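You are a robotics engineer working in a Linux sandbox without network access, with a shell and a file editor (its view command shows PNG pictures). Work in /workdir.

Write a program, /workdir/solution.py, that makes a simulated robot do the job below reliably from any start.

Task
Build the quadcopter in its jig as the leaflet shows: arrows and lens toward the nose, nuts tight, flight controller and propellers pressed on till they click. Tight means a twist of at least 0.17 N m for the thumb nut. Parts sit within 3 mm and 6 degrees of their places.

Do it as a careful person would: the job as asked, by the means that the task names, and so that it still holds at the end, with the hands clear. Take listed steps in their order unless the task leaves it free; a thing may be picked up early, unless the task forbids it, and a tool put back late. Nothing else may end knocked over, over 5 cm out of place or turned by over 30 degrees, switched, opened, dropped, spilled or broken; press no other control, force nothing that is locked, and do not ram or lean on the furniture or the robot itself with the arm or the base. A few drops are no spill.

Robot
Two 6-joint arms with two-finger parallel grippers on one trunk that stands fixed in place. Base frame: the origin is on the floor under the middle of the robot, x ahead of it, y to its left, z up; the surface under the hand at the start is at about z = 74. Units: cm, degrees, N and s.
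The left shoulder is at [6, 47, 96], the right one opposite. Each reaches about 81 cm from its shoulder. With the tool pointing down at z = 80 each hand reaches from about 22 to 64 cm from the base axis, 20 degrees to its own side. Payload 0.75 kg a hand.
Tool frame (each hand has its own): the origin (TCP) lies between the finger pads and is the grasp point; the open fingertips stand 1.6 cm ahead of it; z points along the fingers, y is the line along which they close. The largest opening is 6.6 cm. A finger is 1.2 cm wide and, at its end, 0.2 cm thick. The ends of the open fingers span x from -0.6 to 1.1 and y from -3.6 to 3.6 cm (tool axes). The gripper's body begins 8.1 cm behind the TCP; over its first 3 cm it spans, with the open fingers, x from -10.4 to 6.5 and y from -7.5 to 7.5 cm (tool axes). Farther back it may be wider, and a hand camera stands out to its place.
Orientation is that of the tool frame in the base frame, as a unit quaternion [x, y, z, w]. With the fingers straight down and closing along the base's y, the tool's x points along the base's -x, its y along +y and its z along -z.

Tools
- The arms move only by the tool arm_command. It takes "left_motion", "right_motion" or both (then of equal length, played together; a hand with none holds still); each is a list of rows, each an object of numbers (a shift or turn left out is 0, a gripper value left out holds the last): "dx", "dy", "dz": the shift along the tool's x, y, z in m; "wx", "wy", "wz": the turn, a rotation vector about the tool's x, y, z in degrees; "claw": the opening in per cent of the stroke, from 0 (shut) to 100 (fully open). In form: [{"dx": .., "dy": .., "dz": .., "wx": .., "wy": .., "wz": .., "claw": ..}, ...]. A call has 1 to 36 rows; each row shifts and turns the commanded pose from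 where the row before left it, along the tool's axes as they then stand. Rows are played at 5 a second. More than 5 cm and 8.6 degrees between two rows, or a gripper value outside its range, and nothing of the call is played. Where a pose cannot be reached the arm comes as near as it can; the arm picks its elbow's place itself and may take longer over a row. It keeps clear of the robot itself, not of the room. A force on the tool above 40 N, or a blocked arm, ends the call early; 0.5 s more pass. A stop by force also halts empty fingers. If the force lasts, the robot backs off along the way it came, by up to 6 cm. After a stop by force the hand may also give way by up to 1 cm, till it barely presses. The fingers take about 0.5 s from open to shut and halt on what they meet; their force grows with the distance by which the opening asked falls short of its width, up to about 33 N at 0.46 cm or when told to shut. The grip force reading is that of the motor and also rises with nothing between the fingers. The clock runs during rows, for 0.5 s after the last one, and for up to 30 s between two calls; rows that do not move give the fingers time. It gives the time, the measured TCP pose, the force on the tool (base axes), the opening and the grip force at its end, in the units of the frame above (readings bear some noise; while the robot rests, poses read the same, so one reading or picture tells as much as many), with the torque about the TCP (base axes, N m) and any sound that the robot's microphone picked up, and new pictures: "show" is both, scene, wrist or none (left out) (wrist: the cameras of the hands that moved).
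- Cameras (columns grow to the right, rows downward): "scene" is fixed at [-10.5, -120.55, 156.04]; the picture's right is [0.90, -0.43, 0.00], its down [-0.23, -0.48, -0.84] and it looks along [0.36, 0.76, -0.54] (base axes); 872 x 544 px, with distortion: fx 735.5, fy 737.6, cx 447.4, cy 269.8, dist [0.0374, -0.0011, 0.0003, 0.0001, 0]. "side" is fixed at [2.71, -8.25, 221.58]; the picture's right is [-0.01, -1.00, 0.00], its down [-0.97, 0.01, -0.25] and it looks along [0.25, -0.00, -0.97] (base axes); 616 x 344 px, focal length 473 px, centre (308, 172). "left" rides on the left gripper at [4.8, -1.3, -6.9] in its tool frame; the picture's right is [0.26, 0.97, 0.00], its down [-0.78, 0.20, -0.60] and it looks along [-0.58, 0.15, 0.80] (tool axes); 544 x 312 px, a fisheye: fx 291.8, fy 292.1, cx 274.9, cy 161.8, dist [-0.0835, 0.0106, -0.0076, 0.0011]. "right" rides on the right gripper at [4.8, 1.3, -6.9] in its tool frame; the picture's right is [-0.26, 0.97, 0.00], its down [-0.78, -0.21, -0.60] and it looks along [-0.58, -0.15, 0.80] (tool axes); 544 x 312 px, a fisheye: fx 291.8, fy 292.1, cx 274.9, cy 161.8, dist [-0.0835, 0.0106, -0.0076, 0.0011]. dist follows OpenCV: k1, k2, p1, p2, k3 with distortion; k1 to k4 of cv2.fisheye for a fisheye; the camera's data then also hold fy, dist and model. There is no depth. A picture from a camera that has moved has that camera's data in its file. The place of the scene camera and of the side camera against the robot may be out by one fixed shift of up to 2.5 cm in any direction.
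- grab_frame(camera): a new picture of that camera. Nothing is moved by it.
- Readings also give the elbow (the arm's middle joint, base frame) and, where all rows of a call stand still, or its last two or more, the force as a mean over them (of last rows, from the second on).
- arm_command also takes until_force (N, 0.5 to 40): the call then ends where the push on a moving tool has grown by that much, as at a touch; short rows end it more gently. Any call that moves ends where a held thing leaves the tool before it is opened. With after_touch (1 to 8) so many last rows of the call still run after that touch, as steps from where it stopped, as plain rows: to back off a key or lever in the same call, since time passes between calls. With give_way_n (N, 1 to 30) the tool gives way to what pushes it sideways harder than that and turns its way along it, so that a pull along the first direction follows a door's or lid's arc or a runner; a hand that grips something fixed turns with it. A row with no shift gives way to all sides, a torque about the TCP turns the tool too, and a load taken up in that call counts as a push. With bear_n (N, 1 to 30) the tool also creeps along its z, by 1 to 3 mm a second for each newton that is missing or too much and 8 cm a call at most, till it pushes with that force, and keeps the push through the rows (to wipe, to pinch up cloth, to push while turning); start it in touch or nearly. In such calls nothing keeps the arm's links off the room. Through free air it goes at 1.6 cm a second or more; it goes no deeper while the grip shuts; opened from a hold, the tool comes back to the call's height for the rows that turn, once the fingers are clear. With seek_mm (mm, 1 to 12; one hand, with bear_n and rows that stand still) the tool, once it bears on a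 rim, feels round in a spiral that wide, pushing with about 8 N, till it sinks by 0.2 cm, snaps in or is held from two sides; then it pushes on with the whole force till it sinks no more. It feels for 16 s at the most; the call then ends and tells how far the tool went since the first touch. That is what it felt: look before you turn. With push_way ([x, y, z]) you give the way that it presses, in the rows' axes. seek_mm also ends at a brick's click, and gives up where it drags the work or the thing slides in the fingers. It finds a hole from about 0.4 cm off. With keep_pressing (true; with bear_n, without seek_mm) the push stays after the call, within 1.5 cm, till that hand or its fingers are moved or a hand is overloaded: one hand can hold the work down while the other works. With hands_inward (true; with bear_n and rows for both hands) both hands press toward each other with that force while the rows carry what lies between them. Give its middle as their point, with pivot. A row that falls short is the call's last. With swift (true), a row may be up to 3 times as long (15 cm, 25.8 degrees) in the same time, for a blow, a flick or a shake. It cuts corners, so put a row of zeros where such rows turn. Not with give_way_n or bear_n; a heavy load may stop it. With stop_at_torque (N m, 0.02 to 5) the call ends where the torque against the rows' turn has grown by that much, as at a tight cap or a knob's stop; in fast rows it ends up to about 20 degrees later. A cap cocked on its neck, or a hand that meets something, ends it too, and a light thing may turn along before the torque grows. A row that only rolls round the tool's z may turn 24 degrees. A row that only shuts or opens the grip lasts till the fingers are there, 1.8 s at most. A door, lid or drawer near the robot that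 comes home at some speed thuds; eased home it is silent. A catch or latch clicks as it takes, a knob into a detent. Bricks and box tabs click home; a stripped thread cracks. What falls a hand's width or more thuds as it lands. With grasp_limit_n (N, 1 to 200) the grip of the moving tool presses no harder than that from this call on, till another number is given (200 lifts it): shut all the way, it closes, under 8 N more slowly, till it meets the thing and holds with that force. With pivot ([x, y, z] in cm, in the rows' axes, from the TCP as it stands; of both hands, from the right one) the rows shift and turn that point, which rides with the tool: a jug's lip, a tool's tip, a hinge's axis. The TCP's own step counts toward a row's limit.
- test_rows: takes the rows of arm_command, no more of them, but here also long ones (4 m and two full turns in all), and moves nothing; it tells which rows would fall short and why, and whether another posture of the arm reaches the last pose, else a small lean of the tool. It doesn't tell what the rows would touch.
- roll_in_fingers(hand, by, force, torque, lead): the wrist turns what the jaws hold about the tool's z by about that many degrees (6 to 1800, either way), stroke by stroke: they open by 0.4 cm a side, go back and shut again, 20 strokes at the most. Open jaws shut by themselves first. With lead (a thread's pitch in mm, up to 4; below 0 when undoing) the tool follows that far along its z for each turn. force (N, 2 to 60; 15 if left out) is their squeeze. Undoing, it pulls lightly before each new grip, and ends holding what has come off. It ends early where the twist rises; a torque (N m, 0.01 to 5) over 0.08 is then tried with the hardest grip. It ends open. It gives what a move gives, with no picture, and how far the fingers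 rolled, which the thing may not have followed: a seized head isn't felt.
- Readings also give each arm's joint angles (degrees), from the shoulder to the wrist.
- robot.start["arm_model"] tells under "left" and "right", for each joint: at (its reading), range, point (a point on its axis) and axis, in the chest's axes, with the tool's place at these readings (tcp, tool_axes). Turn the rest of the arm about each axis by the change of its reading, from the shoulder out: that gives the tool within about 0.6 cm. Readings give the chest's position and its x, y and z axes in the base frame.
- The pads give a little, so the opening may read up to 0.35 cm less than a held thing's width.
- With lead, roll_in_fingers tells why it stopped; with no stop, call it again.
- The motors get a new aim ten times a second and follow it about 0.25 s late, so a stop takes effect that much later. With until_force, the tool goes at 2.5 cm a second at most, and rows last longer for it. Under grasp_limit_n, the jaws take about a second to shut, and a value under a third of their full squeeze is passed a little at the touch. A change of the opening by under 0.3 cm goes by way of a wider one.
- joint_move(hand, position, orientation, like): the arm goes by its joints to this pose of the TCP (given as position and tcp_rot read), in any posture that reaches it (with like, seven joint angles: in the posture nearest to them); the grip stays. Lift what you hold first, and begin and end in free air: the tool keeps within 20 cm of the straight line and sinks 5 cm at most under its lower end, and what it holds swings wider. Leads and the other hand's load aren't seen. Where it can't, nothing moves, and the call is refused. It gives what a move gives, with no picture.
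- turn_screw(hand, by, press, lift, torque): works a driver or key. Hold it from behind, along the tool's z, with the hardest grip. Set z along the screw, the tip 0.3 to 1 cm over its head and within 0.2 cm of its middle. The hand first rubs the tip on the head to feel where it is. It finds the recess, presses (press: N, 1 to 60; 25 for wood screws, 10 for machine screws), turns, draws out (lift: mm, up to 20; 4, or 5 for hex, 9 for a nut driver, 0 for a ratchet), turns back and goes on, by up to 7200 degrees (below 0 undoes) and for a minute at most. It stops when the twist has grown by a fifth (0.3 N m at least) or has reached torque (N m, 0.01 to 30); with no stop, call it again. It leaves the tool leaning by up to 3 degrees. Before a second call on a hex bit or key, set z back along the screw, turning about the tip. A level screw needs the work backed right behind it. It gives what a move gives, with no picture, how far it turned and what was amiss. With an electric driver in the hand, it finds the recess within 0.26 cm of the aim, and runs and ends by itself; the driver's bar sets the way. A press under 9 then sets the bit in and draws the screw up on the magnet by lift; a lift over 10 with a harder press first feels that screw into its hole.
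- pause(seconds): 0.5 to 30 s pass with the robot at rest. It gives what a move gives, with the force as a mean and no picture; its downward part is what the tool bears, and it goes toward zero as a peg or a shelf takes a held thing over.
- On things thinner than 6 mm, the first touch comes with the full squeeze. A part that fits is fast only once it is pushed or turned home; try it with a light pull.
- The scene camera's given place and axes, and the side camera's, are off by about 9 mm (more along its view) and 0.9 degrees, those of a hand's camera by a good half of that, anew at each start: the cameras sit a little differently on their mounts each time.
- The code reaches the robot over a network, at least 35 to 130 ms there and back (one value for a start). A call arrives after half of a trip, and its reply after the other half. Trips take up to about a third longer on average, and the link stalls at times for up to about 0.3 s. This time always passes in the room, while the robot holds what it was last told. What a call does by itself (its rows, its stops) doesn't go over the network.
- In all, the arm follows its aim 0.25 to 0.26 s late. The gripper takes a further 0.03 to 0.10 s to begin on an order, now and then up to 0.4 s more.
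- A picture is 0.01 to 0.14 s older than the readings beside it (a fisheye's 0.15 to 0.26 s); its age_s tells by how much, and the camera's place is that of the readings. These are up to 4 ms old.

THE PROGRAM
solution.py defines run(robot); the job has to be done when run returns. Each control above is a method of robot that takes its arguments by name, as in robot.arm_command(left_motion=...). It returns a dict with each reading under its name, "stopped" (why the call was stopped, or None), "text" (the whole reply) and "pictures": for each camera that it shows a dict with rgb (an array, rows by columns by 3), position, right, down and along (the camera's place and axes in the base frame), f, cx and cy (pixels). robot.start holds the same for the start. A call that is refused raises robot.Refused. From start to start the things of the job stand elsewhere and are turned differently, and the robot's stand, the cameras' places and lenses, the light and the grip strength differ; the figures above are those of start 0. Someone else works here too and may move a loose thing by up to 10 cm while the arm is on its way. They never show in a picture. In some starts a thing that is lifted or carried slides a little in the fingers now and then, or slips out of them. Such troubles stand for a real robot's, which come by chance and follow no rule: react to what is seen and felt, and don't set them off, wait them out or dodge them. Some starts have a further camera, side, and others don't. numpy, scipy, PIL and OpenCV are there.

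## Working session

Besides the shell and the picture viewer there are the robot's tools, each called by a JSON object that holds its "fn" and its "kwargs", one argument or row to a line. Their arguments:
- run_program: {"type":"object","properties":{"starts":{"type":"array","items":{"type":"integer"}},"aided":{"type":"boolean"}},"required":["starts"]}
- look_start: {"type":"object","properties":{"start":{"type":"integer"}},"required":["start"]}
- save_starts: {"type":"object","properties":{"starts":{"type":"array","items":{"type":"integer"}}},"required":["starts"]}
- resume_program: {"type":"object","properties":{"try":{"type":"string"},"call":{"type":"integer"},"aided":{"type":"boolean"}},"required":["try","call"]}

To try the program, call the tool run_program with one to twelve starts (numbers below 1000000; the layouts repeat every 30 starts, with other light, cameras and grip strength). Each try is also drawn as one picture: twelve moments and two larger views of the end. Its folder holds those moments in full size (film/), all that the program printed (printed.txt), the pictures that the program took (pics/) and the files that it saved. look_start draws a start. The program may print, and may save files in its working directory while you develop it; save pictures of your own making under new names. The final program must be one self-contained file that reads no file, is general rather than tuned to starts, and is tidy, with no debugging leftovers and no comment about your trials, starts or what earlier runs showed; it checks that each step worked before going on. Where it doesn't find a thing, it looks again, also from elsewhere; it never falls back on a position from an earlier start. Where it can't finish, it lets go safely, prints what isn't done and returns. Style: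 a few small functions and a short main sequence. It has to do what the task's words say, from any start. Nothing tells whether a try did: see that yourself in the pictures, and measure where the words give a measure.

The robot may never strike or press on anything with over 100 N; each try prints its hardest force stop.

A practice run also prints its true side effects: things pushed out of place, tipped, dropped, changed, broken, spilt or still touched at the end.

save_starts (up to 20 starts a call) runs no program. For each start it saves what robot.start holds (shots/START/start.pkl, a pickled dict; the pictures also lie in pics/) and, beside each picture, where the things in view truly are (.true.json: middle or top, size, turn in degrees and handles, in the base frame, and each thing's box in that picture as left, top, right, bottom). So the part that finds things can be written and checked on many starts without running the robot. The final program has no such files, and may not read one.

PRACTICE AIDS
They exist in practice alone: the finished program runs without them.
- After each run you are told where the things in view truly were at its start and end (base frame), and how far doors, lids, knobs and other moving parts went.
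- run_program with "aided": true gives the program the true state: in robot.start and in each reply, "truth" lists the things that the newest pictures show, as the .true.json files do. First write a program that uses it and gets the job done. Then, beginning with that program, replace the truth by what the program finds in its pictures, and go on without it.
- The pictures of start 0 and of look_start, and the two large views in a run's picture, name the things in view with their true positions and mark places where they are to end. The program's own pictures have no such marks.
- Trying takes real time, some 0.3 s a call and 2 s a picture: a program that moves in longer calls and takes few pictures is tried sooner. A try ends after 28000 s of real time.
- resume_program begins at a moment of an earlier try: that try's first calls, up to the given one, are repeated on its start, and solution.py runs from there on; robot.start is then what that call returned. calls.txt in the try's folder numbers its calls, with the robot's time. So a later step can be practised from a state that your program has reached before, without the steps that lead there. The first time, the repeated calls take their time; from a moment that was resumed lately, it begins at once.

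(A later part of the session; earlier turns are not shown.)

```bash
cd /workdir && cat src/j_moves.py src/k_job.py; cat dev/x_log.py dev/x_job.py dev/x_survey.py dev/build.py dev/runlib.py dev/show.py
```

```text
# ---------------------------------------------------------------- picking up and setting down

HELD_DOUBT = np.array([0.12, 0.05, 0.12, 1.0, 2.5, 1.0])


def distance(A, B, model):
    """The most that any point of a model moves between two poses."""
    corners = model.ends[:, 0]
    return norm(move(A, corners) - move(B, corners), axis=1).max()


def see_load(bench, hand, view):
    """Corrects how the load lies in the fingers."""
    thing, tool = hand.load, view.T @ inv(hand.camera)
    if hand.opening < hand.width - 0.5:
        hand.load = None
        raise Lost(thing, 'slipped out')
    pads, fits = tool @ pose((PAD_MIDDLE, 0, 1.1)), []
    for scale, reach in ((1, 12), (4, 36)):
        fits.append(Fit(view, [(thing.model, tool @ hand.held)], pads, scale * HELD_DOUBT, bench.bodies(thing), reach, 2.0))
        if fits[-1].score > 0.55:
            break
    fit = max(fits, key=lambda fit: fit.score - 0.05 * fits.index(fit))
    print('    load', [round(f.score, 2) for f in fits], fit.count, to_vector(inv(pads) @ fit.T).round(2), np.sqrt(np.diag(fit.doubt)).round(2))  #D
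    if fit.score > 0.3:
        hand.held = inv(tool) @ fit.T @ inv(pads) @ tool @ hand.held
    thing.T = tool @ hand.held


def see_jig(bench, hand, view):
    """How the jig, with all that is mounted, seems displaced from this posture."""
    built = [thing for thing in bench.things if thing.mounted]
    fit = Fit(view, [thing.body for thing in built], bench.jig.T, (0.15, 0.15, 0.1, 0.2, 0.2, 0.3), bench.bodies(*built), reach=8)
    print('    jig', round(fit.score, 2), fit.count, to_vector(inv(bench.jig.T) @ fit.T).round(2), np.sqrt(np.diag(fit.doubt)).round(2))  #D
    return fit.T @ inv(bench.jig.T) if fit.score > 0.35 else np.eye(4)


def see_thing(bench, hand, thing, reach):
    before = thing.T  #D
    fit = observe(thing, hand.look(), bench.bodies(thing), reach)
    print('    see', thing.name, round(fit.score, 2), fit.count, to_vector(inv(before) @ thing.T).round(2))  #D
    return fit.score


def pick(bench, thing, grip):
    """Takes a thing with a grip, looking at it on the way in."""
    hand, planned = grip.hand, thing.T
    above = (hand.reach(lifted(backed(planned @ grip.tool, back), up)) for back, up in ((6, 0), (4, 0), (2, 2), (0, 3)))
    bench.go(hand, next(q for q in above if q is not None), OPEN)
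    thing.doubt = KINDS[thing.kind].doubt
    if see_thing(bench, hand, thing, 24) < 0.35:
        raise Lost(thing, 'is not where it was')
    room = finger_room(thing.T @ grip.tool, grip.width, bench.bodies(thing))
    if not room or hand.reach(thing.T @ grip.tool) is None:
        raise Mishap(f'the {thing.name} needs another grip')
    hand.line(lifted(thing.T @ grip.tool, 2.0), opening=grip.width + 2 * max(room - 0.15, 0.25))
    see_thing(bench, hand, thing, 10)
    for height in (0.9, 0, 0, 0):
        hand.step(lifted(thing.T @ grip.tool, height))
        miss = to_vector(inv(thing.T @ grip.tool) @ hand.T)
        print('    miss', height, miss.round(2))  #D
        if abs(miss[:3]).max() < 0.13:
            break
    if see_thing(bench, hand, thing, 8) < 0.25:
        hand.line(lifted(hand.T, 4))
        raise Lost(thing, 'is not between the fingers')
    hand.load, hand.width, hand.held = thing, grip.width, inv(hand.T) @ thing.T
    hand.held = pose((0, inv(grip.tool)[1, 3] - hand.held[1, 3], 0)) @ hand.held
    hand.fingers(0)
    print('    opening', hand.opening, 'held', to_vector(grip.tool @ hand.held).round(2))  #D
    if abs(hand.opening - grip.width + 0.1) > 0.35:
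        let_go(bench, hand)
        raise Lost(thing, 'was missed')
    hand.line(lifted(hand.T, 2.5))
    see_load(bench, hand, hand.look())


def load_pose(hand):
    return hand.T @ hand.held


def lower(hand, goal, height):
    """Steps the load down to a height over a pose; gives how far off that it ends."""
    hand.step(lifted(goal, height) @ inv(hand.held), steady=True)
    miss = (load_pose(hand) - lifted(goal, height))[:3, 3]
    print('    lower %.2f' % height, (10 * miss).round(1), hand.reply[f'{hand.side}_contact_force'], hand.reply.get('sound', ''))  #D
    return miss


def carry(bench, hand, goal, height):
    """Brings the load to a height over its goal, and looks how it lies in the fingers then."""
    q = hand.reach(lifted(goal, height) @ inv(hand.held))
    if q is None:
        raise Mishap(f'the {hand.load.name} lies badly in the fingers')
    bench.go(hand, q)
    view = hand.look()
    see_load(bench, hand, view)
    return view


def let_go(bench, hand):
    """Opens the fingers as far as there is room, and draws the hand back."""
    thing, hand.load = hand.load, None
    thing.T, thing.doubt = load_pose(hand), KINDS[thing.kind].doubt
    hand.relax()
    hand.fingers(hand.opening + 2 * np.clip(finger_room(hand.T, hand.opening, bench.bodies(thing)), 0.3, 0.6))
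    hand.line(lifted(hand.T, 3.5))
    return thing


def set_down(bench, hand, spot):
    carry(bench, hand, spot, 2.5)
    hand.step(lifted(spot, 1.0) @ inv(hand.held))
    for height in (0.2, -0.15, -0.4, -0.65):
        if lower(hand, spot, height)[2] > 0.2 and height < 0:
            break
    thing = let_go(bench, hand)
    if see_thing(bench, hand, thing, 12) < 0.35:
        raise Lost(thing, 'is not where it was put')


# ---------------------------------------------------------------- mounting a part

def line_up(bench, hand, goal, entry):
    """Rehearses the way down just above the entry; gives the goal as seen there and the hand's drift."""
    seen, drifts = see_jig(bench, hand, carry(bench, hand, goal, entry + 1.4)) @ goal, [np.zeros(3)]
    for _ in range(2):
        aim = pose(-np.mean(drifts, 0)) @ seen
        hand.step(lifted(aim, entry + 1.4) @ inv(hand.held))
        drifts.append(lower(hand, aim, entry + 0.3))
        view = hand.look()
        see_load(bench, hand, view)
        seen = see_jig(bench, hand, view) @ goal
    return seen, np.mean(drifts[1:], 0)


def slide_on(hand, goal, entry):
    """Lowers the load along its guide for as long as it follows; gives the height at which it stops."""
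    heights = [entry - 0.27, entry - 0.6, *np.arange(entry - 1.4, 0.6, -1.0), 0.5]
    for height in [height for height in heights if height > 0.1] + [-0.2]:
        lag = lower(hand, goal, height)[2]
        if lag > 0.3 or (lag > 0.15 and height == heights[0]):
            break
    return height + lag


def insert(bench, hand, seat, goal):
    """Gets the load onto its guide by light touches around the place seen, and down to its seat."""
    for attempt in range(30):
        if attempt % 6 == 0:
            seen, drift = line_up(bench, hand, goal, seat.entry)
        aim = pose(rot('z', 137.5 * attempt) @ (0.03 * attempt ** 0.5, 0, 0) - drift) @ seen
        hand.step(lifted(aim, seat.entry + 0.85) @ inv(hand.held))
        print('   attempt', attempt, 'offset', (10 * (aim - seen)[:3, 3]).round(1))  #D
        height = slide_on(hand, aim, seat.entry) - drift[2]
        print('   stops at', round(height, 2))  #D
        if height < seat.entry - 0.7 or height < 0.15:
            return seen
    raise Mishap(f'the {seat.name} does not go on')


# ---------------------------------------------------------------- the job

def loose(bench, name=None):
    return [thing for thing in bench.things if not (thing.fixed or thing.mounted) and name in (None, thing.name)]


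def taking(bench, grips, thing):
    return Holding(grips, [(0, thing.T)], 3, bench.bodies(thing))


def seating(bench, grips, seat):
    return Holding(grips, seat.goals(bench.jig.T), seat.entry + 1.5, bench.bodies(*loose(bench)), [grip.fine for grip in grips])


def relay(bench, things, seat):
    """Moves one of some parts to a free spot from which it can go straight to a seat."""
    grips = grips_of(bench, things[0].kind)
    target = seating(bench, grips, seat)
    plans = [(*plan_relay(taking(bench, grips, thing), target, free_spots(bench, thing)), thing) for thing in things]
    cost, grip, spot, thing = min(plans, key=lambda plan: plan[0])
    if cost == np.inf:
        raise Unfinished(f'no way was found to bring a {thing.name} to its place')
    print('  relay', thing.name, thing.T[:2, 3].round(1), round(cost, 1), grip.hand.side, round(tilt_of(grip.tool)), to_vector(spot).round(1))  #D
    pick(bench, thing, grip)
    set_down(bench, grip.hand, spot)


def in_the_way(bench, thing, grip, goal):
    """The loose parts that a part, or the hand on it, would meet at its goal."""
    points = np.r_[move(goal, surface(thing.model, 0.7)), move(goal @ grip.tool, gripper_points(grip.width + 1))]
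    return [other for other in loose(bench) if other is not thing and clearance(points, [other.body], 1, 0) < 0.5]


def advance(bench, seats):
    """Makes the next move toward filling some seats; gives the seat if that has filled one."""
    grips, plans = grips_of(bench, seats[0].name.split()[-1]), []
    for name in dict.fromkeys(seat.name for seat in seats):
        things, own = loose(bench, name), [seat for seat in seats if seat.name == name]
        cost, i, j, grip, goal = plan_direct([taking(bench, grips, thing) for thing in things],
                                             [seating(bench, grips, seat) for seat in own])
        plans.append((cost, things[i], own[j], grip, goal))
    cost, thing, seat, grip, goal = min(plans, key=lambda plan: plan[0])
    if cost == np.inf:
        return relay(bench, loose(bench, seat.name), seat)
    for other in in_the_way(bench, thing, grip, goal):
        return relay(bench, [other], next(place for place in SEATS if place.name == other.name))
    print('  mount', thing.name, thing.T[:2, 3].round(1), round(cost, 1), grip.hand.side, round(tilt_of(grip.tool)), to_vector(inv(bench.jig.T) @ goal).round(1))  #D
    pick(bench, thing, grip)
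    bench.job = grip.hand, SEATS.index(seat), goal; checkpoint(bench, 'picked ' + thing.name)  #D
    seen = insert(bench, grip.hand, seat, goal)
    bench.job = grip.hand, SEATS.index(seat), seen; checkpoint(bench, 'inserted ' + thing.name)  #D
    let_go(bench, grip.hand)
    thing.T = seen
    see_thing(bench, grip.hand, thing, 8)
    thing.T, thing.mounted = goal, True
    bench.filled.append(SEATS.index(seat))
    checkpoint(bench, 'mounted ' + thing.name)  #D
    return seat

import pickle, time, base64, zlib, traceback
np.set_printoptions(suppress=True, linewidth=200, precision=3)
LOG, POINTS, STATE = [], [], None
class Logged:
    def __init__(s, robot):
        s.r = robot; s.start = robot.start; s.Refused = robot.Refused; s.n = 0; s.t = robot.start['t']
    def __getattr__(s, name):
        def call(**k):
            o = getattr(s.r, name)(**k); s.n += 1; s.t = o.get('t', s.t)
            LOG.append(('call', s.n, name, k, {a: b for a, b in o.items() if a != 'pictures'}))
            if o.get('stopped') and 'touch' not in o['stopped']: print('  STOPPED', s.n, name, o['stopped'][:150])
            return o
        return call
_look = Hand.look
def look(self, *a, **k):
    v = _look(self, *a, **k); v.n = self.robot.n; v.side = self.side
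    LOG.append(('view', self.robot.n, self.side, dict(T=v.T, raw=v.raw, opening=self.opening, camera=self.camera, gain=v.gain, pic={a: b for a, b in self.reply['pictures'][self.side].items() if a != 'rgb'})))
    return v
Hand.look = look
_play = Hand.play
def play(self, aims, *a, **k):
    r0, a0 = self.raw, self.aim
    o = _play(self, aims, *a, **k)
    LOG.append(('play', self.robot.n, self.side, dict(raw0=r0, aim0=a0, aim=self.aim, raw=self.raw, heading=self.heading.copy(), q=self.q)))
    return o
Hand.play = play
_fit = Fit.__init__
def _name(m): return next((k for k, v in MODELS.items() if v is m), None)
def fit_init(self, view, *a, **k):
    _fit(self, view, *a, **k)
    if hasattr(view, 'n') and hasattr(self, 'last'):
        LOG.append(('fit', view.n, view.side, dict(names=[_name(m) for m, T in self.bodies], T=self.T, score=self.score, count=self.count, pixels=self.last.pixels.astype(np.float32), good=self.agreement > .4)))
Fit.__init__ = fit_init
def state_of(bench):
    things = list(bench.things)
    if bench.jig and bench.jig not in things: things.append(bench.jig)
    def enc(x):
        if isinstance(x, Thing):
            if x not in things: things.append(x)
            return ('@thing', things.index(x))
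        if isinstance(x, Hand): return ('@hand', bench.hands.index(x))
        if isinstance(x, Model): return ('@model', _name(x))
        if isinstance(x, list): return [enc(y) for y in x]
        if isinstance(x, tuple): return tuple(enc(y) for y in x)
        if isinstance(x, dict): return {k: enc(y) for k, y in x.items()}
        return x
    d = lambda o, skip: {k: enc(v) for k, v in vars(o).items() if k not in skip}
    s = dict(bench=d(bench, ('hands', 'robot', 'views')), hands=[d(h, ('robot', 'reply')) for h in bench.hands])
    s['things'] = [d(t, ()) for t in things]; s['n'] = getattr(bench.hands[0].robot, 'n', 0)
    return pickle.loads(pickle.dumps(s))
def restore(bench, s):
    things = [Thing(t['name'], t['T']) for t in s['things']]
    def dec(x):
        if isinstance(x, tuple) and len(x) == 2 and isinstance(x[0], str) and x[0][:1] == '@':
            return things[x[1]] if x[0] == '@thing' else bench.hands[x[1]] if x[0] == '@hand' else MODELS[x[1]]
        if isinstance(x, list): return [dec(y) for y in x]
        if isinstance(x, tuple): return tuple(dec(y) for y in x)
        if isinstance(x, dict): return {k: dec(y) for k, y in x.items()}
        return x
    for o, d in [(bench, s['bench']), *zip(bench.hands, s['hands']), *zip(things, s['things'])]:
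        for k, v in d.items(): setattr(o, k, dec(v))
    bench.hands[0].robot.n = s['n']
def checkpoint(bench, label):
    s = state_of(bench); POINTS.append((label, s)); print(f"[{s['n']}] t={bench.hands[0].robot.t:.0f} {label}")
def save(**more):
    pickle.dump(dict(log=LOG, points=POINTS, **more), open('log.pkl', 'wb'))
def begin(robot):
    robot = Logged(robot)
    if STATE:
        pic = dict(rgb=np.zeros((9, 9, 3), np.uint8), f=1, fy=1, cx=1, cy=1, dist=[0] * 4, right=(1, 0, 0), down=(0, 1, 0), along=(0, 0, 1), position=(0, 0, 0))
        robot.start = dict(robot.start, pictures=dict(left=pic, right=pic))
    bench = Bench(robot)
    if STATE: restore(bench, pickle.loads(zlib.decompress(base64.b64decode(STATE))))
    return robot, bench

UNTIL = 5
def run(robot):
    robot, bench = begin(robot)
    try:
        for step in STEPS[:UNTIL]:
            while seats := [seat for seat in step if SEATS.index(seat) not in bench.filled]:
                advance(bench, seats)
    except Exception:
        traceback.print_exc(file=__import__('sys').stdout)
    finally:
        save()

def run(robot):
    robot, bench = begin(robot)
    try:
        for hand in bench.hands:
            learn_arm(bench, hand)
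            print(hand.side, len(hand.sightings), to_vector(bench.jig.T), robot.n, robot.t)
            way = np.sign(SHOULDERS[hand.side][1])
            for x, y in SURVEY:
                if bench.look_at(hand, np.array([x, way * y, TABLE]), 30) is None: print('no view', x, y)
        checkpoint(bench, 'survey')
    finally:
        save()
"""build.py [extra files] [--state file.pkl | run:label]"""
import sys,glob,pickle,zlib,base64
sys.path.insert(0,'/workdir/dev')
def source(extra=()):
    return ''.join(open(f).read() for f in sorted(glob.glob('/workdir/src/*.py')))+''.join('\n'+open(f).read() for f in extra)
if __name__=='__main__':
    a=sys.argv[1:]; st=None
    if '--state' in a:
        k=a.index('--state'); w=a[k+1]; a=a[:k]
        if w.endswith('.pkl'): st=pickle.load(open(w,'rb'))
        else:
            d,label=w.split(':'); d=sorted(glob.glob('/workdir/runs/'+d+('' if '_' in d else '_*')))[0]
            st=[s for l,s in pickle.load(open(d+'/log.pkl','rb'))['points'] if (str(s['n'])==label if label.isdigit() else label in l)][-1]
        print('resume at call',st['n'])
    s=source(a).rstrip()+'\n'
    if st: s=s.replace('STATE = [], [], None','STATE = [], [], '+repr(base64.b64encode(zlib.compress(pickle.dumps(st)))))
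    compile(s,'solution.py','exec'); open('/workdir/solution.py','w').write(s)
from lib import *
import os,re,json
from fake import Fake
exec(open('/workdir/dev/x_log.py').read().split('_look = ')[0]); _s=open('/workdir/dev/x_log.py').read()
exec('def _name(m): return next((k for k, v in MODELS.items() if v is m), None)\n'+_s[_s.index('def state_of'):])
class Run:
    def __init__(s,d):
        s.d=d if d.startswith('/') else sorted(glob.glob('/workdir/runs/'+d+('' if '_' in d else '_*')))[0]
        s.data=pickle.load(open(s.d+'/log.pkl','rb')); s.log=s.data['log']; s.points=s.data['points']; s.start=int(re.search(r'start(\d+)',s.d).group(1))
        fs=[f for f in glob.glob(s.d+'/pics/*.png') if re.search(r'/\d+_(left|right).png',f) and not os.path.basename(f).startswith('000_')]
        fs.sort(key=lambda f:int(os.path.basename(f).split('_')[0])); s.meta=[e for e in s.log if e[0]=='view']
        s.files=fs[len(fs)-len(s.meta):] if len(s.meta) else []
    def bench(s,k=-1):
        b=Bench(Logged(Fake(s.start%30)))
        if isinstance(k,str): k=[i for i,p in enumerate(s.points) if k in p[0]][-1]
        restore(b,s.points[k][1])
        if len(b.hands[0].errors)==19:
            for h in b.hands: h.errors=h.errors[:18]; h.sightings=[(a,T@pose((0,0,-.4)),w) for a,T,w in h.sightings]
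            calibrate(b)
        return b
    def view(s,i,b=None):
        _,n,side,m=s.meta[i]; v=View(dict(m['pic'],rgb=cv2.imread(s.files[i])[...,::-1].copy()),m['gain'])
        v.T,v.raw,v.side,v.n,v.opening,cam=m['T'],m['raw'],side,n,m['opening'],m['camera']
        if b: v.hand=h=b.hands[side=='right']; v.T=h.camera_at(v.raw); cam=h.camera
        v.cam=cam; v.tool=v.T@inv(cam); v.hide(fingers_model(round(v.opening,1)),inv(cam),3); return v
    def views(s,b=None): return [s.view(i,b) for i in range(len(s.meta))]
    def at(s,n): return int(np.argmin([abs(e[1]-n) for e in s.meta]))
    def calls(s): return [e for e in s.log if e[0]=='call']
def image(v,sc=1): return draw(v,[],sc)
NAMES={'orange motor arm':'orange arm','silver motor arm':'silver arm','nose camera':'camera','red spacer':'spacer'}
def true_things(s):
    out={}
    for f in glob.glob(f'/workdir/shots/{s%30}/pics/*.true.json'):
        for t in json.load(open(f))['things']: out[tuple(t['centre'])]=(NAMES.get(t['name'],t['name']),np.array(t['centre']),t['yaw'])
    return list(out.values())
"""show.py run first_call last_call [cols] [scale] [-p plain] [-c crop]"""
import sys; sys.path.insert(0,'/workdir/dev')
from runlib import *
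a=[x for x in sys.argv[1:] if x[0]!='-']; r=Run(a[0]); lo,hi=int(a[1]),int(a[2]); cols=int(a[3]) if len(a)>3 else 3; sc=float(a[4]) if len(a)>4 else 1.15
ims=[];lab=[]
for i,e in enumerate(r.meta):
    if not lo<=e[1]<=hi: continue
    im=cv2.resize(np.clip(cv2.imread(r.files[i])*np.float32(e[3]['gain']*np.ones(3))[::-1],0,255).astype(np.uint8),None,fx=sc,fy=sc,interpolation=cv2.INTER_CUBIC); l=f'{e[1]}{e[2][0]}'
    fits=[f[3] for f in r.log if f[0]=='fit' and f[1]==e[1]][-3:]
    for f in fits if '-p' not in sys.argv else []:
        l+=f" {f['score']:.2f}"
        for p,g in zip(f['pixels'],f['good']): cv2.circle(im,tuple(np.rint(((p+.5)*sc-.5)*16).astype(int).tolist()),11,(0,255,0) if g else (255,0,255),-1,cv2.LINE_AA,4)
    im=im[::-1,::-1]
    if '-c' in sys.argv: im=im[int(20*sc):int(290*sc),int(135*sc):int(405*sc)]
    ims.append(im.copy()); lab.append(l)
mont(ims,cols,labels=lab)
```

```bash
cd /workdir && wc runs/017_start0/printed.txt && ls runs/017_start0 runs/017_start0/film && head -c 14000 runs/017_start0/printed.txt
```

```text
  579  5379 30678 runs/017_start0/printed.txt
runs/017_start0:
calls.txt
film
film.png
log.pkl
pics
printed.txt
solution.py

runs/017_start0/film:
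00_195s.png
01_218s.png
02_255s.png
03_286s.png
04_340s.png
05_379s.png
06_445s.png
07_495s.png
08_578s.png
09_642s.png
10_749s.png
11_816s.png
  mount silver arm [29.8 12.4] 3.2 right 19 [ 2.6  2.6  2.   0.   0.  45. ]
    see silver arm 0.75 517 [-0.21  0.11  0.19  0.18  0.07  0.44]
    see silver arm 0.7 596 [ 0.01 -0.01  0.    0.2  -0.16  0.07]
    miss 0.9 [-0.22  0.08 -0.78  0.1   0.25  0.06]
    miss 0 [-0.03  0.02 -0.06  0.15  0.08 -0.12]
    see silver arm 0.7 615 [ 0.03 -0.02 -0.05 -0.02 -0.31  0.04]
    opening 1.34 held [ 0.03  0.   -0.07  0.15 -0.39 -0.03]
    load [0.64] 375 [-0.03  0.02 -0.01 -0.17 -0.5   0.66] [0.02 0.01 0.06 0.67 0.28 0.18]
[132] t=210 picked silver arm
    load [0.69] 360 [ 0.02  0.02 -0.06 -0.1   0.31  0.09] [0.02 0.01 0.06 0.66 0.26 0.16]
    jig 0.91 413 [-0.04  0.06  0.03  0.08 -0.07  0.08] [0.02 0.01 0.02 0.09 0.13 0.11]
    lower 4.65 [0.1 0.6 0.4] [1.1, 0.5, 1.6] 
    load [0.65] 363 [-0.   -0.01  0.02  0.08 -0.12 -0.1 ] [0.03 0.01 0.06 0.68 0.27 0.17]
    jig 0.89 428 [-0.01  0.06  0.06  0.15 -0.08  0.04] [0.02 0.01 0.02 0.08 0.12 0.11]
    lower 4.65 [-1.   0.3 -0.8] [-1.1, -0.7, 0.6] 
    load [0.64] 363 [-0.   -0.    0.   -0.01 -0.01 -0.02] [0.03 0.01 0.06 0.69 0.27 0.16]
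    jig 0.89 433 [-0.03  0.05  0.05  0.19 -0.02  0.01] [0.02 0.01 0.02 0.08 0.12 0.11]
   attempt 0 offset [ 0.4 -0.4  0.2]
    lower 4.08 [0.9 0.6 3.2] [-2.3, -1.9, 6.2] 
   stops at 4.42
   attempt 1 offset [ 0.2 -0.2  0.2]
    lower 4.08 [ 0.3 -0.1  1.9] [0.0, 0.8, 2.1] 
   stops at 4.29
   attempt 2 offset [ 0.5 -0.8  0.2]
    lower 4.08 [0.9 1.6 3.4] [0.9, 0.5, 4.3] 
   stops at 4.44
   attempt 3 offset [ 0.8 -0.   0.2]
    lower 4.08 [1.4 0.6 3.2] [0.0, -0.9, 4.9] 
   stops at 4.42
   attempt 4 offset [-0.2 -0.5  0.2]
    lower 4.08 [1.3 0.8 3.2] [1.5, 1.3, 3.7] 
   stops at 4.42
   attempt 5 offset [ 1.  -0.8  0.2]
    lower 4.08 [0.6 1.4 3.1] [0.6, 0.2, 4.6] 
   stops at 4.41
    load [0.68] 364 [-0.01  0.    0.02 -0.05  0.52 -0.1 ] [0.03 0.01 0.06 0.64 0.26 0.15]
    jig 0.89 404 [-0.05  0.08  0.07  0.16 -0.04  0.13] [0.02 0.02 0.03 0.1  0.13 0.12]
    lower 4.65 [ 0.4 -0.5  0.3] [1.1, 1.3, 1.1] 
    load [0.67] 361 [-0.    0.   -0.   -0.03  0.03  0.01] [0.03 0.01 0.06 0.63 0.26 0.16]
    jig 0.83 429 [-0.02  0.06  0.06  0.2  -0.04  0.08] [0.02 0.01 0.02 0.09 0.13 0.12]
    lower 4.65 [ 0.8 -0.4  0.4] [1.4, 0.7, 1.9] 
    load [0.68] 361 [-0.   -0.    0.   -0.    0.03  0.01] [0.03 0.01 0.06 0.64 0.26 0.16]
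    jig 0.83 426 [-0.03  0.06  0.06  0.17 -0.07  0.12] [0.02 0.01 0.02 0.09 0.13 0.11]
   attempt 6 offset [-0.8  1.2 -0.4]
    lower 4.08 [1.  1.8 3.3] [1.5, 2.2, 5.1] 
   stops at 4.38
   attempt 7 offset [-0.9 -0.2 -0.4]
    lower 4.08 [1.2 0.2 2.6] [0.5, 1.6, 7.1] 
   stops at 4.3
   attempt 8 offset [ 0.2  0.8 -0.4]
    lower 4.08 [1.1 1.1 3.4] [-1.3, -0.5, 5.1] 
   stops at 4.38
   attempt 9 offset [-1.4  0.8 -0.4]
    lower 4.08 [0.6 0.4 3.4] [-2.4, -1.7, 5.9] 
   stops at 4.38
   attempt 10 offset [-0.2 -0.4 -0.4]
    lower 4.08 [1.6 0.5 3.6] [0.4, 0.3, 6.0] 
   stops at 4.41
   attempt 11 offset [-0.3  1.4 -0.4]
    lower 4.08 [2.1 0.8 3.4] [1.5, 1.9, 4.5] 
   stops at 4.39
    load [0.65] 357 [-0.01 -0.    0.01 -0.17  0.45  0.02] [0.03 0.01 0.06 0.64 0.26 0.17]
    jig 0.88 404 [-0.01  0.07  0.07  0.14 -0.07  0.1 ] [0.02 0.02 0.03 0.1  0.13 0.12]
    lower 4.65 [-0.  -0.3  0.2] [0.9, 0.6, 2.2] 
    load [0.65] 356 [ 0.   -0.   -0.   -0.1  -0.02  0.04] [0.03 0.01 0.06 0.65 0.27 0.17]
    jig 0.84 442 [-0.03  0.06  0.07  0.22 -0.05  0.13] [0.02 0.01 0.02 0.09 0.12 0.11]
    lower 4.65 [-0.2  0.  -0.1] [2.4, 0.4, 1.6] 
    load [0.67] 356 [ 0.    0.   -0.   -0.13  0.03  0.  ] [0.03 0.01 0.06 0.63 0.26 0.17]
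    jig 0.84 434 [-0.04  0.04  0.03  0.21 -0.02  0.11] [0.02 0.01 0.02 0.09 0.12 0.12]
   attempt 12 offset [-0.8 -0.4 -0. ]
    lower 4.08 [ 0.2 -0.3  0.1] [1.3, 0.9, 2.2] 
    lower 3.75 [ 0.1 -0.5 -1.2] [-6.9, -6.7, 1.7] 
    lower 2.95 [ 0.5 -0.4  0. ] [2.1, 1.1, 2.4] 
    lower 1.95 [ 0.1 -0.6 -0.6] [-1.2, -1.0, 1.5] 
    lower 0.95 [ 0.9 -0.5  0. ] [1.6, 0.7, 1.9] 
    lower 0.50 [ 0.5 -0.5 -0. ] [2.2, 1.3, 2.4] 
    lower -0.20 [ 0.8 -0.1  3.3] [-2.2, -2.2, 6.0] 
   stops at 0.12
[191] t=259 inserted silver arm
    see silver arm 0.72 483 [-0.15  0.03  0.27  0.21  0.28 -0.16]
[195] t=264 mounted silver arm
  mount orange arm [37.4 14.8] 3.4 left 19 [ -2.6   2.6   2.    0.    0.  135. ]
    see orange arm 0.79 298 [ 0.12  0.03  0.25 -1.71  0.68 -0.44]
    see orange arm 0.77 372 [-0.07 -0.04 -0.11 -1.96  0.39  0.02]
    miss 0.9 [-0.42  0.11 -0.87 -0.06  0.09  0.01]
    miss 0 [-0.05  0.02 -0.03  0.05  0.28  0.33]
    see orange arm 0.71 529 [-0.06 -0.   -0.04 -2.39 -0.5  -0.18]
    opening 1.33 held [-0.08  0.    0.   -2.32 -0.22  0.11]
    load [0.73] 379 [ 0.02  0.   -0.03 -0.35  0.24  0.07] [0.02 0.01 0.04 0.73 0.38 0.3 ]
[208] t=283 picked orange arm
    load [0.68] 273 [ 0.01 -0.    0.02 -0.03 -0.23  0.25] [0.02 0.01 0.04 0.77 0.38 0.34]
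    jig 0.74 1063 [ 0.03 -0.01  0.09  0.28 -0.13  0.03] [0.01 0.01 0.01 0.08 0.09 0.06]
    lower 4.65 [0.8 0.4 0.1] [2.1, -1.8, 1.4] 
    load [0.69] 275 [-0.01 -0.    0.   -0.05  0.21 -0.03] [0.03 0.01 0.05 0.78 0.39 0.35]
    jig 0.74 1052 [ 0.02  0.    0.1   0.26 -0.11  0.02] [0.01 0.01 0.01 0.07 0.09 0.06]
    lower 4.65 [-1.2 -0.6 -0.1] [1.5, -0.9, 2.0] 
    load [0.73] 281 [ 0.   -0.   -0.   -0.14 -0.09  0.1 ] [0.02 0.01 0.04 0.77 0.4  0.35]
    jig 0.74 1070 [ 0.01  0.    0.08  0.3  -0.12  0.03] [0.01 0.01 0.01 0.07 0.09 0.06]
   attempt 0 offset [0.2 0.1 0. ]
    lower 4.08 [-0.7  0.8 -1.9] [-3.3, 6.3, 0.4] 
    lower 3.75 [-0.4  0.9 -2.1] [1.0, -2.3, 1.2] 
    lower 2.95 [-0.5  0.8 -1.5] [-4.8, 7.6, 2.0] 
    lower 1.95 [-0.1  0.2  0.1] [1.1, -1.6, 1.9] 
    lower 0.95 [-0.6  0.7 -1.8] [-4.0, 4.2, 1.9] 
    lower 0.50 [-0.4  0.8 -1.4] [-4.7, 7.2, 2.0] 
    lower -0.20 [0.1 0.  3.2] [-4.7, 6.6, 6.5] 
   stops at 0.13
[225] t=299 inserted orange arm
    see orange arm 0.73 114 [ 0.05  0.07  0.18 -0.6  -0.43  0.25]
[229] t=304 mounted orange arm
  relay orange arm [41.8 32.8] 0.8 left 0 [30.  -8.  74.3  5.3 -5.3 89.9]
    see orange arm 0.65 492 [ 0.02  0.08 -0.25  2.07 -1.19 -0.28]
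    see orange arm 0.54 751 [-0.05  0.01  0.2  -0.48  1.08  0.18]
    miss 0.9 [ 0.06 -0.06 -0.97 -0.1  -0.09  0.19]
    miss 0 [ 0.09  0.01 -0.04 -0.15  0.09 -0.  ]
    see orange arm 0.53 904 [ 0.03 -0.03  0.02 -0.61  0.21  0.06]
    opening 2.67 held [ 0.08  0.08  0.01 -0.42 -0.    0.14]
    load [0.59] 788 [ 0.05  0.01 -0.03  0.38  0.47 -0.38] [0.02 0.01 0.03 0.4  0.43 0.16]
    load [0.54, 0.55] 798 [ 0.    0.   -0.01  0.38  0.26  0.08] [0.02 0.01 0.03 0.4  0.45 0.15]
    lower 0.20 [ 1.7  0.  -0.8] [-0.1, -1.4, 1.8] 
    lower -0.15 [ 1.5 -0.4  1.4] [0.0, 0.8, 4.3] 
    lower -0.40 [ 1.6 -0.5  3.8] [0.2, -2.5, 9.8] 
    see orange arm 0.5 597 [-0.02 -0.    0.06  1.68  0.09  0.09]
  mount orange arm [30.2 -8.1] 0.0 right 0 [  2.6  -2.6   2.    0.    0.  -45. ]
    see orange arm 0.64 603 [-0.2   0.04  0.29 -1.05  1.57 -0.15]
    see orange arm 0.65 710 [ 0.04 -0.02 -0.1  -0.25 -0.75  0.01]
    miss 0.9 [-0.13 -0.14 -0.94  0.09  0.17 -0.  ]
    miss 0 [-0.06 -0.08 -0.04  0.05  0.15  0.16]
    see orange arm 0.63 756 [ 0.02  0.01 -0.08  0.07 -0.54  0.04]
    opening 1.34 held [-0.02  0.   -0.11  0.11 -0.72  0.2 ]
    load [0.65] 439 [-0.02  0.04  0.03 -0.15 -0.41 -0.14] [0.02 0.01 0.05 0.65 0.34 0.11]
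[264] t=354 picked orange arm
    load [0.58] 408 [ 0.03  0.02 -0.03 -0.08  0.17  0.12] [0.02 0.01 0.05 0.66 0.39 0.14]
    jig 0.88 481 [ 0.04 -0.02  0.02  0.11 -0.24 -0.07] [0.01 0.01 0.02 0.12 0.1  0.08]
    lower 4.65 [ 1.5 -0.7 -0. ] [2.5, 0.1, 2.0] 
    load [0.57] 412 [ 0.01  0.   -0.02  0.05  0.15  0.03] [0.02 0.01 0.05 0.66 0.39 0.14]
    jig 0.89 488 [ 0.03 -0.02  0.01  0.1  -0.28 -0.01] [0.01 0.01 0.02 0.11 0.09 0.07]
    lower 4.65 [0.2 0.7 0.1] [1.8, 0.3, 2.3] 
    load [0.58] 402 [-0.   -0.   -0.    0.08  0.05  0.  ] [0.02 0.01 0.06 0.65 0.41 0.14]
    jig 0.89 514 [ 0.01 -0.01  0.01  0.1  -0.28 -0.03] [0.01 0.01 0.02 0.11 0.09 0.07]
   attempt 0 offset [-0.9  0.  -0. ]
    lower 4.08 [1.6 1.5 4.9] [3.6, 3.9, 9.2] 
   stops at 4.57
   attempt 1 offset [-1.1  0.2 -0. ]
    lower 4.08 [1.8 0.9 4.8] [1.9, 0.7, 8.0] 
   stops at 4.56
   attempt 2 offset [-0.8 -0.4 -0. ]
    lower 4.08 [ 0.1  0.4 -0. ] [0.2, 1.1, 2.2] 
    lower 3.75 [ 0.3  0.4 -0.4] [1.8, 0.9, 1.8] 
    lower 2.95 [0.3 0.5 0.5] [1.6, 1.3, 2.6] 
    lower 1.95 [ 0.2  0.5 -0.3] [2.4, 0.9, 2.3] 
    lower 0.95 [0.3 0.3 0.1] [0.8, 1.5, 1.6] 
    lower 0.50 [0.3 0.6 0.2] [1.9, 1.1, 1.7] 
    lower -0.20 [1.  0.9 4.8] [-0.2, -1.6, 8.0] 
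   stops at 0.28
[285] t=376 inserted orange arm
    see orange arm 0.55 548 [-0.13  0.09  0.45  1.3   1.47 -0.08]
[289] t=380 mounted orange arm
  relay silver arm [49.7 31.6] 2.5 left 0 [30.  -8.  74.3  5.3 -5.3 89.9]
    see silver arm 0.76 263 [-0.01  0.02 -0.09  0.08  1.03  0.05]
    see silver arm 0.67 374 [ 0.06  0.02 -0.22 -0.57 -1.79 -0.27]
    miss 0.9 [ 0.02 -0.06 -0.87  0.25  0.17 -0.15]
    miss 0 [-0.04  0.05 -0.02 -0.06  0.07 -0.08]
    see silver arm 0.63 533 [ 0.03  0.06 -0.05  0.07 -0.59 -0.23]
    opening 2.65 held [-0.04  0.   -0.02  0.03 -0.69 -0.19]
    load [0.58] 429 [ 0.    0.04 -0.02  0.04  0.54 -0.01] [0.02 0.01 0.04 0.51 0.61 0.26]
    load [0.68] 421 [ 0.    0.   -0.   -0.07 -0.3  -0.02] [0.01 0.01 0.03 0.5  0.5  0.24]
    lower 0.20 [ 0.4  1.7 -2.5] [-1.1, 2.1, 2.6] 
    lower -0.15 [0.4 1.8 0.4] [1.2, -1.7, 8.3] 
    lower -0.40 [0.7 1.4 3.1] [1.8, -2.0, 11.5] 
    see silver arm 0.67 315 [-0.11 -0.   -0.06 -0.52 -0.66 -0.33]
  mount silver arm [30.1 -8. ] 1.7 right 0 [  -2.6   -2.6    2.    -0.    -0.  -135. ]
    see silver arm 0.95 246 [-0.02 -0.13  0.44 -0.25 -0.21  0.64]
    see silver arm 0.9 415 [-0.09  0.02 -0.16  0.84  1.07  0.11]
    miss 0.9 [-0.01 -0.14 -0.89  0.18 -0.03 -0.1 ]
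    miss 0 [-0.05 -0.07  0.02  0.2  -0.19 -0.  ]
    see silver arm 0.71 383 [ 0.01  0.01 -0.06 -0.3   0.21  0.05]
    opening 1.33 held [ 0.05 -0.   -0.03 -0.48  0.03  0.05]
    load [0.78] 353 [-0.04  0.03  0.03  0.37 -0.3  -0.16] [0.02 0.01 0.04 0.74 0.46 0.13]
[326] t=437 picked silver arm
    load [0.79] 265 [ 0.07  0.03 -0.14  0.45  1.72  0.53] [0.03 0.01 0.05 0.84 0.55 0.2 ]
    jig 0.68 1296 [ 0.   -0.01  0.06  0.   -0.16  0.21] [0.01 0.01 0.02 0.1  0.11 0.06]
    lower 4.65 [ 0.8 -0.1  0.3] [0.6, 1.0, 1.2] 
    load [0.79] 254 [ 0.03  0.   -0.04  0.16  0.66  0.1 ] [0.03 0.01 0.05 0.83 0.57 0.21]
    jig 0.65 1383 [-0.02 -0.01  0.05 -0.   -0.16  0.22] [0.01 0.01 0.01 0.09 0.1  0.06]
    lower 4.65 [0.2 0.7 0.5] [0.9, 1.2, 0.8] 
    load [0.81] 252 [ 0.01 -0.   -0.01  0.06  0.13  0.05] [0.03 0.01 0.05 0.82 0.57 0.22]
    jig 0.64 1399 [-0.01 -0.    0.04  0.02 -0.13  0.2 ] [0.01 0.01 0.01 0.09 0.1  0.06]
   attempt 0 offset [-0.5 -0.3 -0.4]
    lower 4.08 [1.6 2.  5.6] [0.2, -0.1, 9.3] 
   stops at 4.6
   attempt 1 offset [-0.7 -0.1 -0.4]
    lower 4.08 [1.7 1.6 5.6] [0.5, 0.1, 8.5] 
   stops at 4.6
   attempt 2 offset [-0.5 -0.7 -0.4]
    lower 4.08 [1.5 1.5 5.6] [1.0, 1.4, 10.0] 
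   stops at 4.6
   attempt 3 offset [-0.2  0.1 -0.4]
    lower 4.08 [1.7 1.5 5.5] [0.8, 1.2, 10.4] 
   stops at 4.59
   attempt 4 offset [-1.1 -0.4 -0.4]
    lower 4.08 [1.4 0.8 5.7] [-3.3, -3.1, 9.3] 
   stops at 4.61
   attempt 5 offset [ 0.1 -0.7 -0.4]
    lower 4.08 [1.7 1.8 5.6] [0.7, 1.6, 10.7] 
   stops at 4.6
    load [0.78] 260 [ 0.    0.01 -0.04  0.04 -0.42 -0.11] [0.03 0.01 0.05 0.82 0.49 0.17]
    jig 0.66 1342 [-0.01  0.01  0.07 -0.01 -0.12  0.25] [0.01 0.01 0.02 0.1  0.1  0.06]
    lower 4.65 [0.3 0.2 0.3] [0.9, 0.1, 2.5] 
    load [0.8] 251 [ 0.   -0.01  0.02  0.08  0.44  0.2 ] [0.03 0.01 0.05 0.82 0.58 0.23]
    jig 0.63 1390 [-0.    0.    0.06  0.01 -0.12  0.19] [0.01 0.01 0.01 0.09 0.1  0.06]
    lower 4.65 [-0.2  0.8  0.7] [1.1, 0.2, 1.7] 
    load [0.79] 250 [ 0.   -0.   -0.   -0.02  0.09  0.04] [0.03 0.01 0.05 0.83 0.59 0.23]
    jig 0.62 1429 [-0.01 -0.02  0.04 -0.   -0.09  0.2 ] [0.01 0.01 0.01 0.09 0.1  0.06]
   attempt 6 offset [-0.2  0.2 -0.5]
    lower 4.08 [1.5 1.5 6. ] [-2.2, -0.7, 9.6] 
   stops at 4.63
   attempt 7 offset [-0.4 -1.2 -0.5]
    lower 4.08 [1.6 1.3 5.8] [1.3, 1.0, 10.5] 
   stops at 4.61
   attempt 8 offset [ 0.8 -0.2 -0.5]
    lower 4.08 [1.8 1.9 6.1] [-0.7, -0.7, 8.9] 
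   stops at 4.64
   attempt 9 offset [-0.9 -0.2 -0.5]
    lower 4.08 [2.4 0.7 5.8] [2.0, 0.2, 8.4] 
   stops at 4.61
   attempt 10 offset [ 0.4 -1.4 -0.5]
    lower 4.08 [1.4 1.7 5.7] [0.4, -0.6, 10.9] 
   stops at 4.6
   attempt 11 offset [ 0.3  0.4 -0.5]
    lower 4.08 [2.3 1.1 6.1] [0.1, -0.1, 9.0] 
   stops at 4.64
    load [0.8] 249 [-0.    0.01 -0.02 -0.07 -0.32 -0.08] [0.03 0.01 0.05 0.84 0.52 0.21]
    jig 0.63 1349 [ 0.    0.01  0.07 -0.04 -0.09  0.24] [0.01 0.01 0.02 0.1  0.1  0.06]
    lower 4.65 [ 0.9 -0.1  0.3] [0.5, 0.8, 1.0] 
    load [0.78] 254 [-0.   -0.01  0.02 -0.04  0.24  0.08] [0.03 0.01 0.05 0.83 0.61 0.24]
    jig 0.62 1401 [-0.    0.    0.07 -0.02 -0.08  0.16] [0.01 0.01 0.01 0.09 0.1  0.06]
    lower 4.65 [ 1.1 -0.3 -0.1] [0.8, 1.5, 1.5] 
    load [0.77] 254 [-0.   -0.    0.01 -0.03 -0.04 -0.02] [0.03 0.01 0.05 0.83 0.62 0.26]
    jig 0.62 1394 [-0.   -0.01  0.05 -0.06 -0.09  0.22] [0.01 0.01 0.01 0.09 0.1  0.06]
   attempt 12 offset [-1.9 -0.3 -0.1]
    lower 4.08 [1.4 1.1 5.2] [-0.2, -0.8, 9.0] 
   stops at 4.59
   attempt 13 offset [ 0.  -0.  -0.1]
    lower 4.08 [1.6 1.3 5.2] [2.1, 0.6, 9.2] 
   stops at 4.59
   attempt 14 offset [-1.7  1.1 -0.1]
    lower 4.08 [1.7 0.6 5.3] [0.0, 0.0, 8.0] 
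   stops at 4.59
   attempt 15 offset [-1.2 -1.  -0.1]
    lower 4.08 [1.3 1.3 5.3] [-0.3, 0.3, 8.0] 
   stops at 4.6
   attempt 16 offset [-0.1  1.  -0.1]
    lower 4.08 [1.2 1.4 5.4] [0.4, 0.1, 7.7] 
   stops at 4.61
   attempt 17 offset [-2.3  0.3 -0.1]
    lower 4.08 [2.  0.9 5.1] [1.4, 0.4, 9.5] 
   stops at 4.57
    load [0.81] 258 [ 0.   -0.   -0.02  0.02 -0.03  0.13] [0.03 0.01 0.05 0.81 0.55 0.24]
    jig 0.62 1362 [-0.02  0.05  0.08 -0.04 -0.08  0.2 ] [0.01 0.01 0.02 0.1  0.1  0.06]
    lower 4.65 [0.5 0.7 0.5] [0.7, 0.8, 1.8] 
    load [0.8] 252 [-0.   -0.    0.    0.0
```

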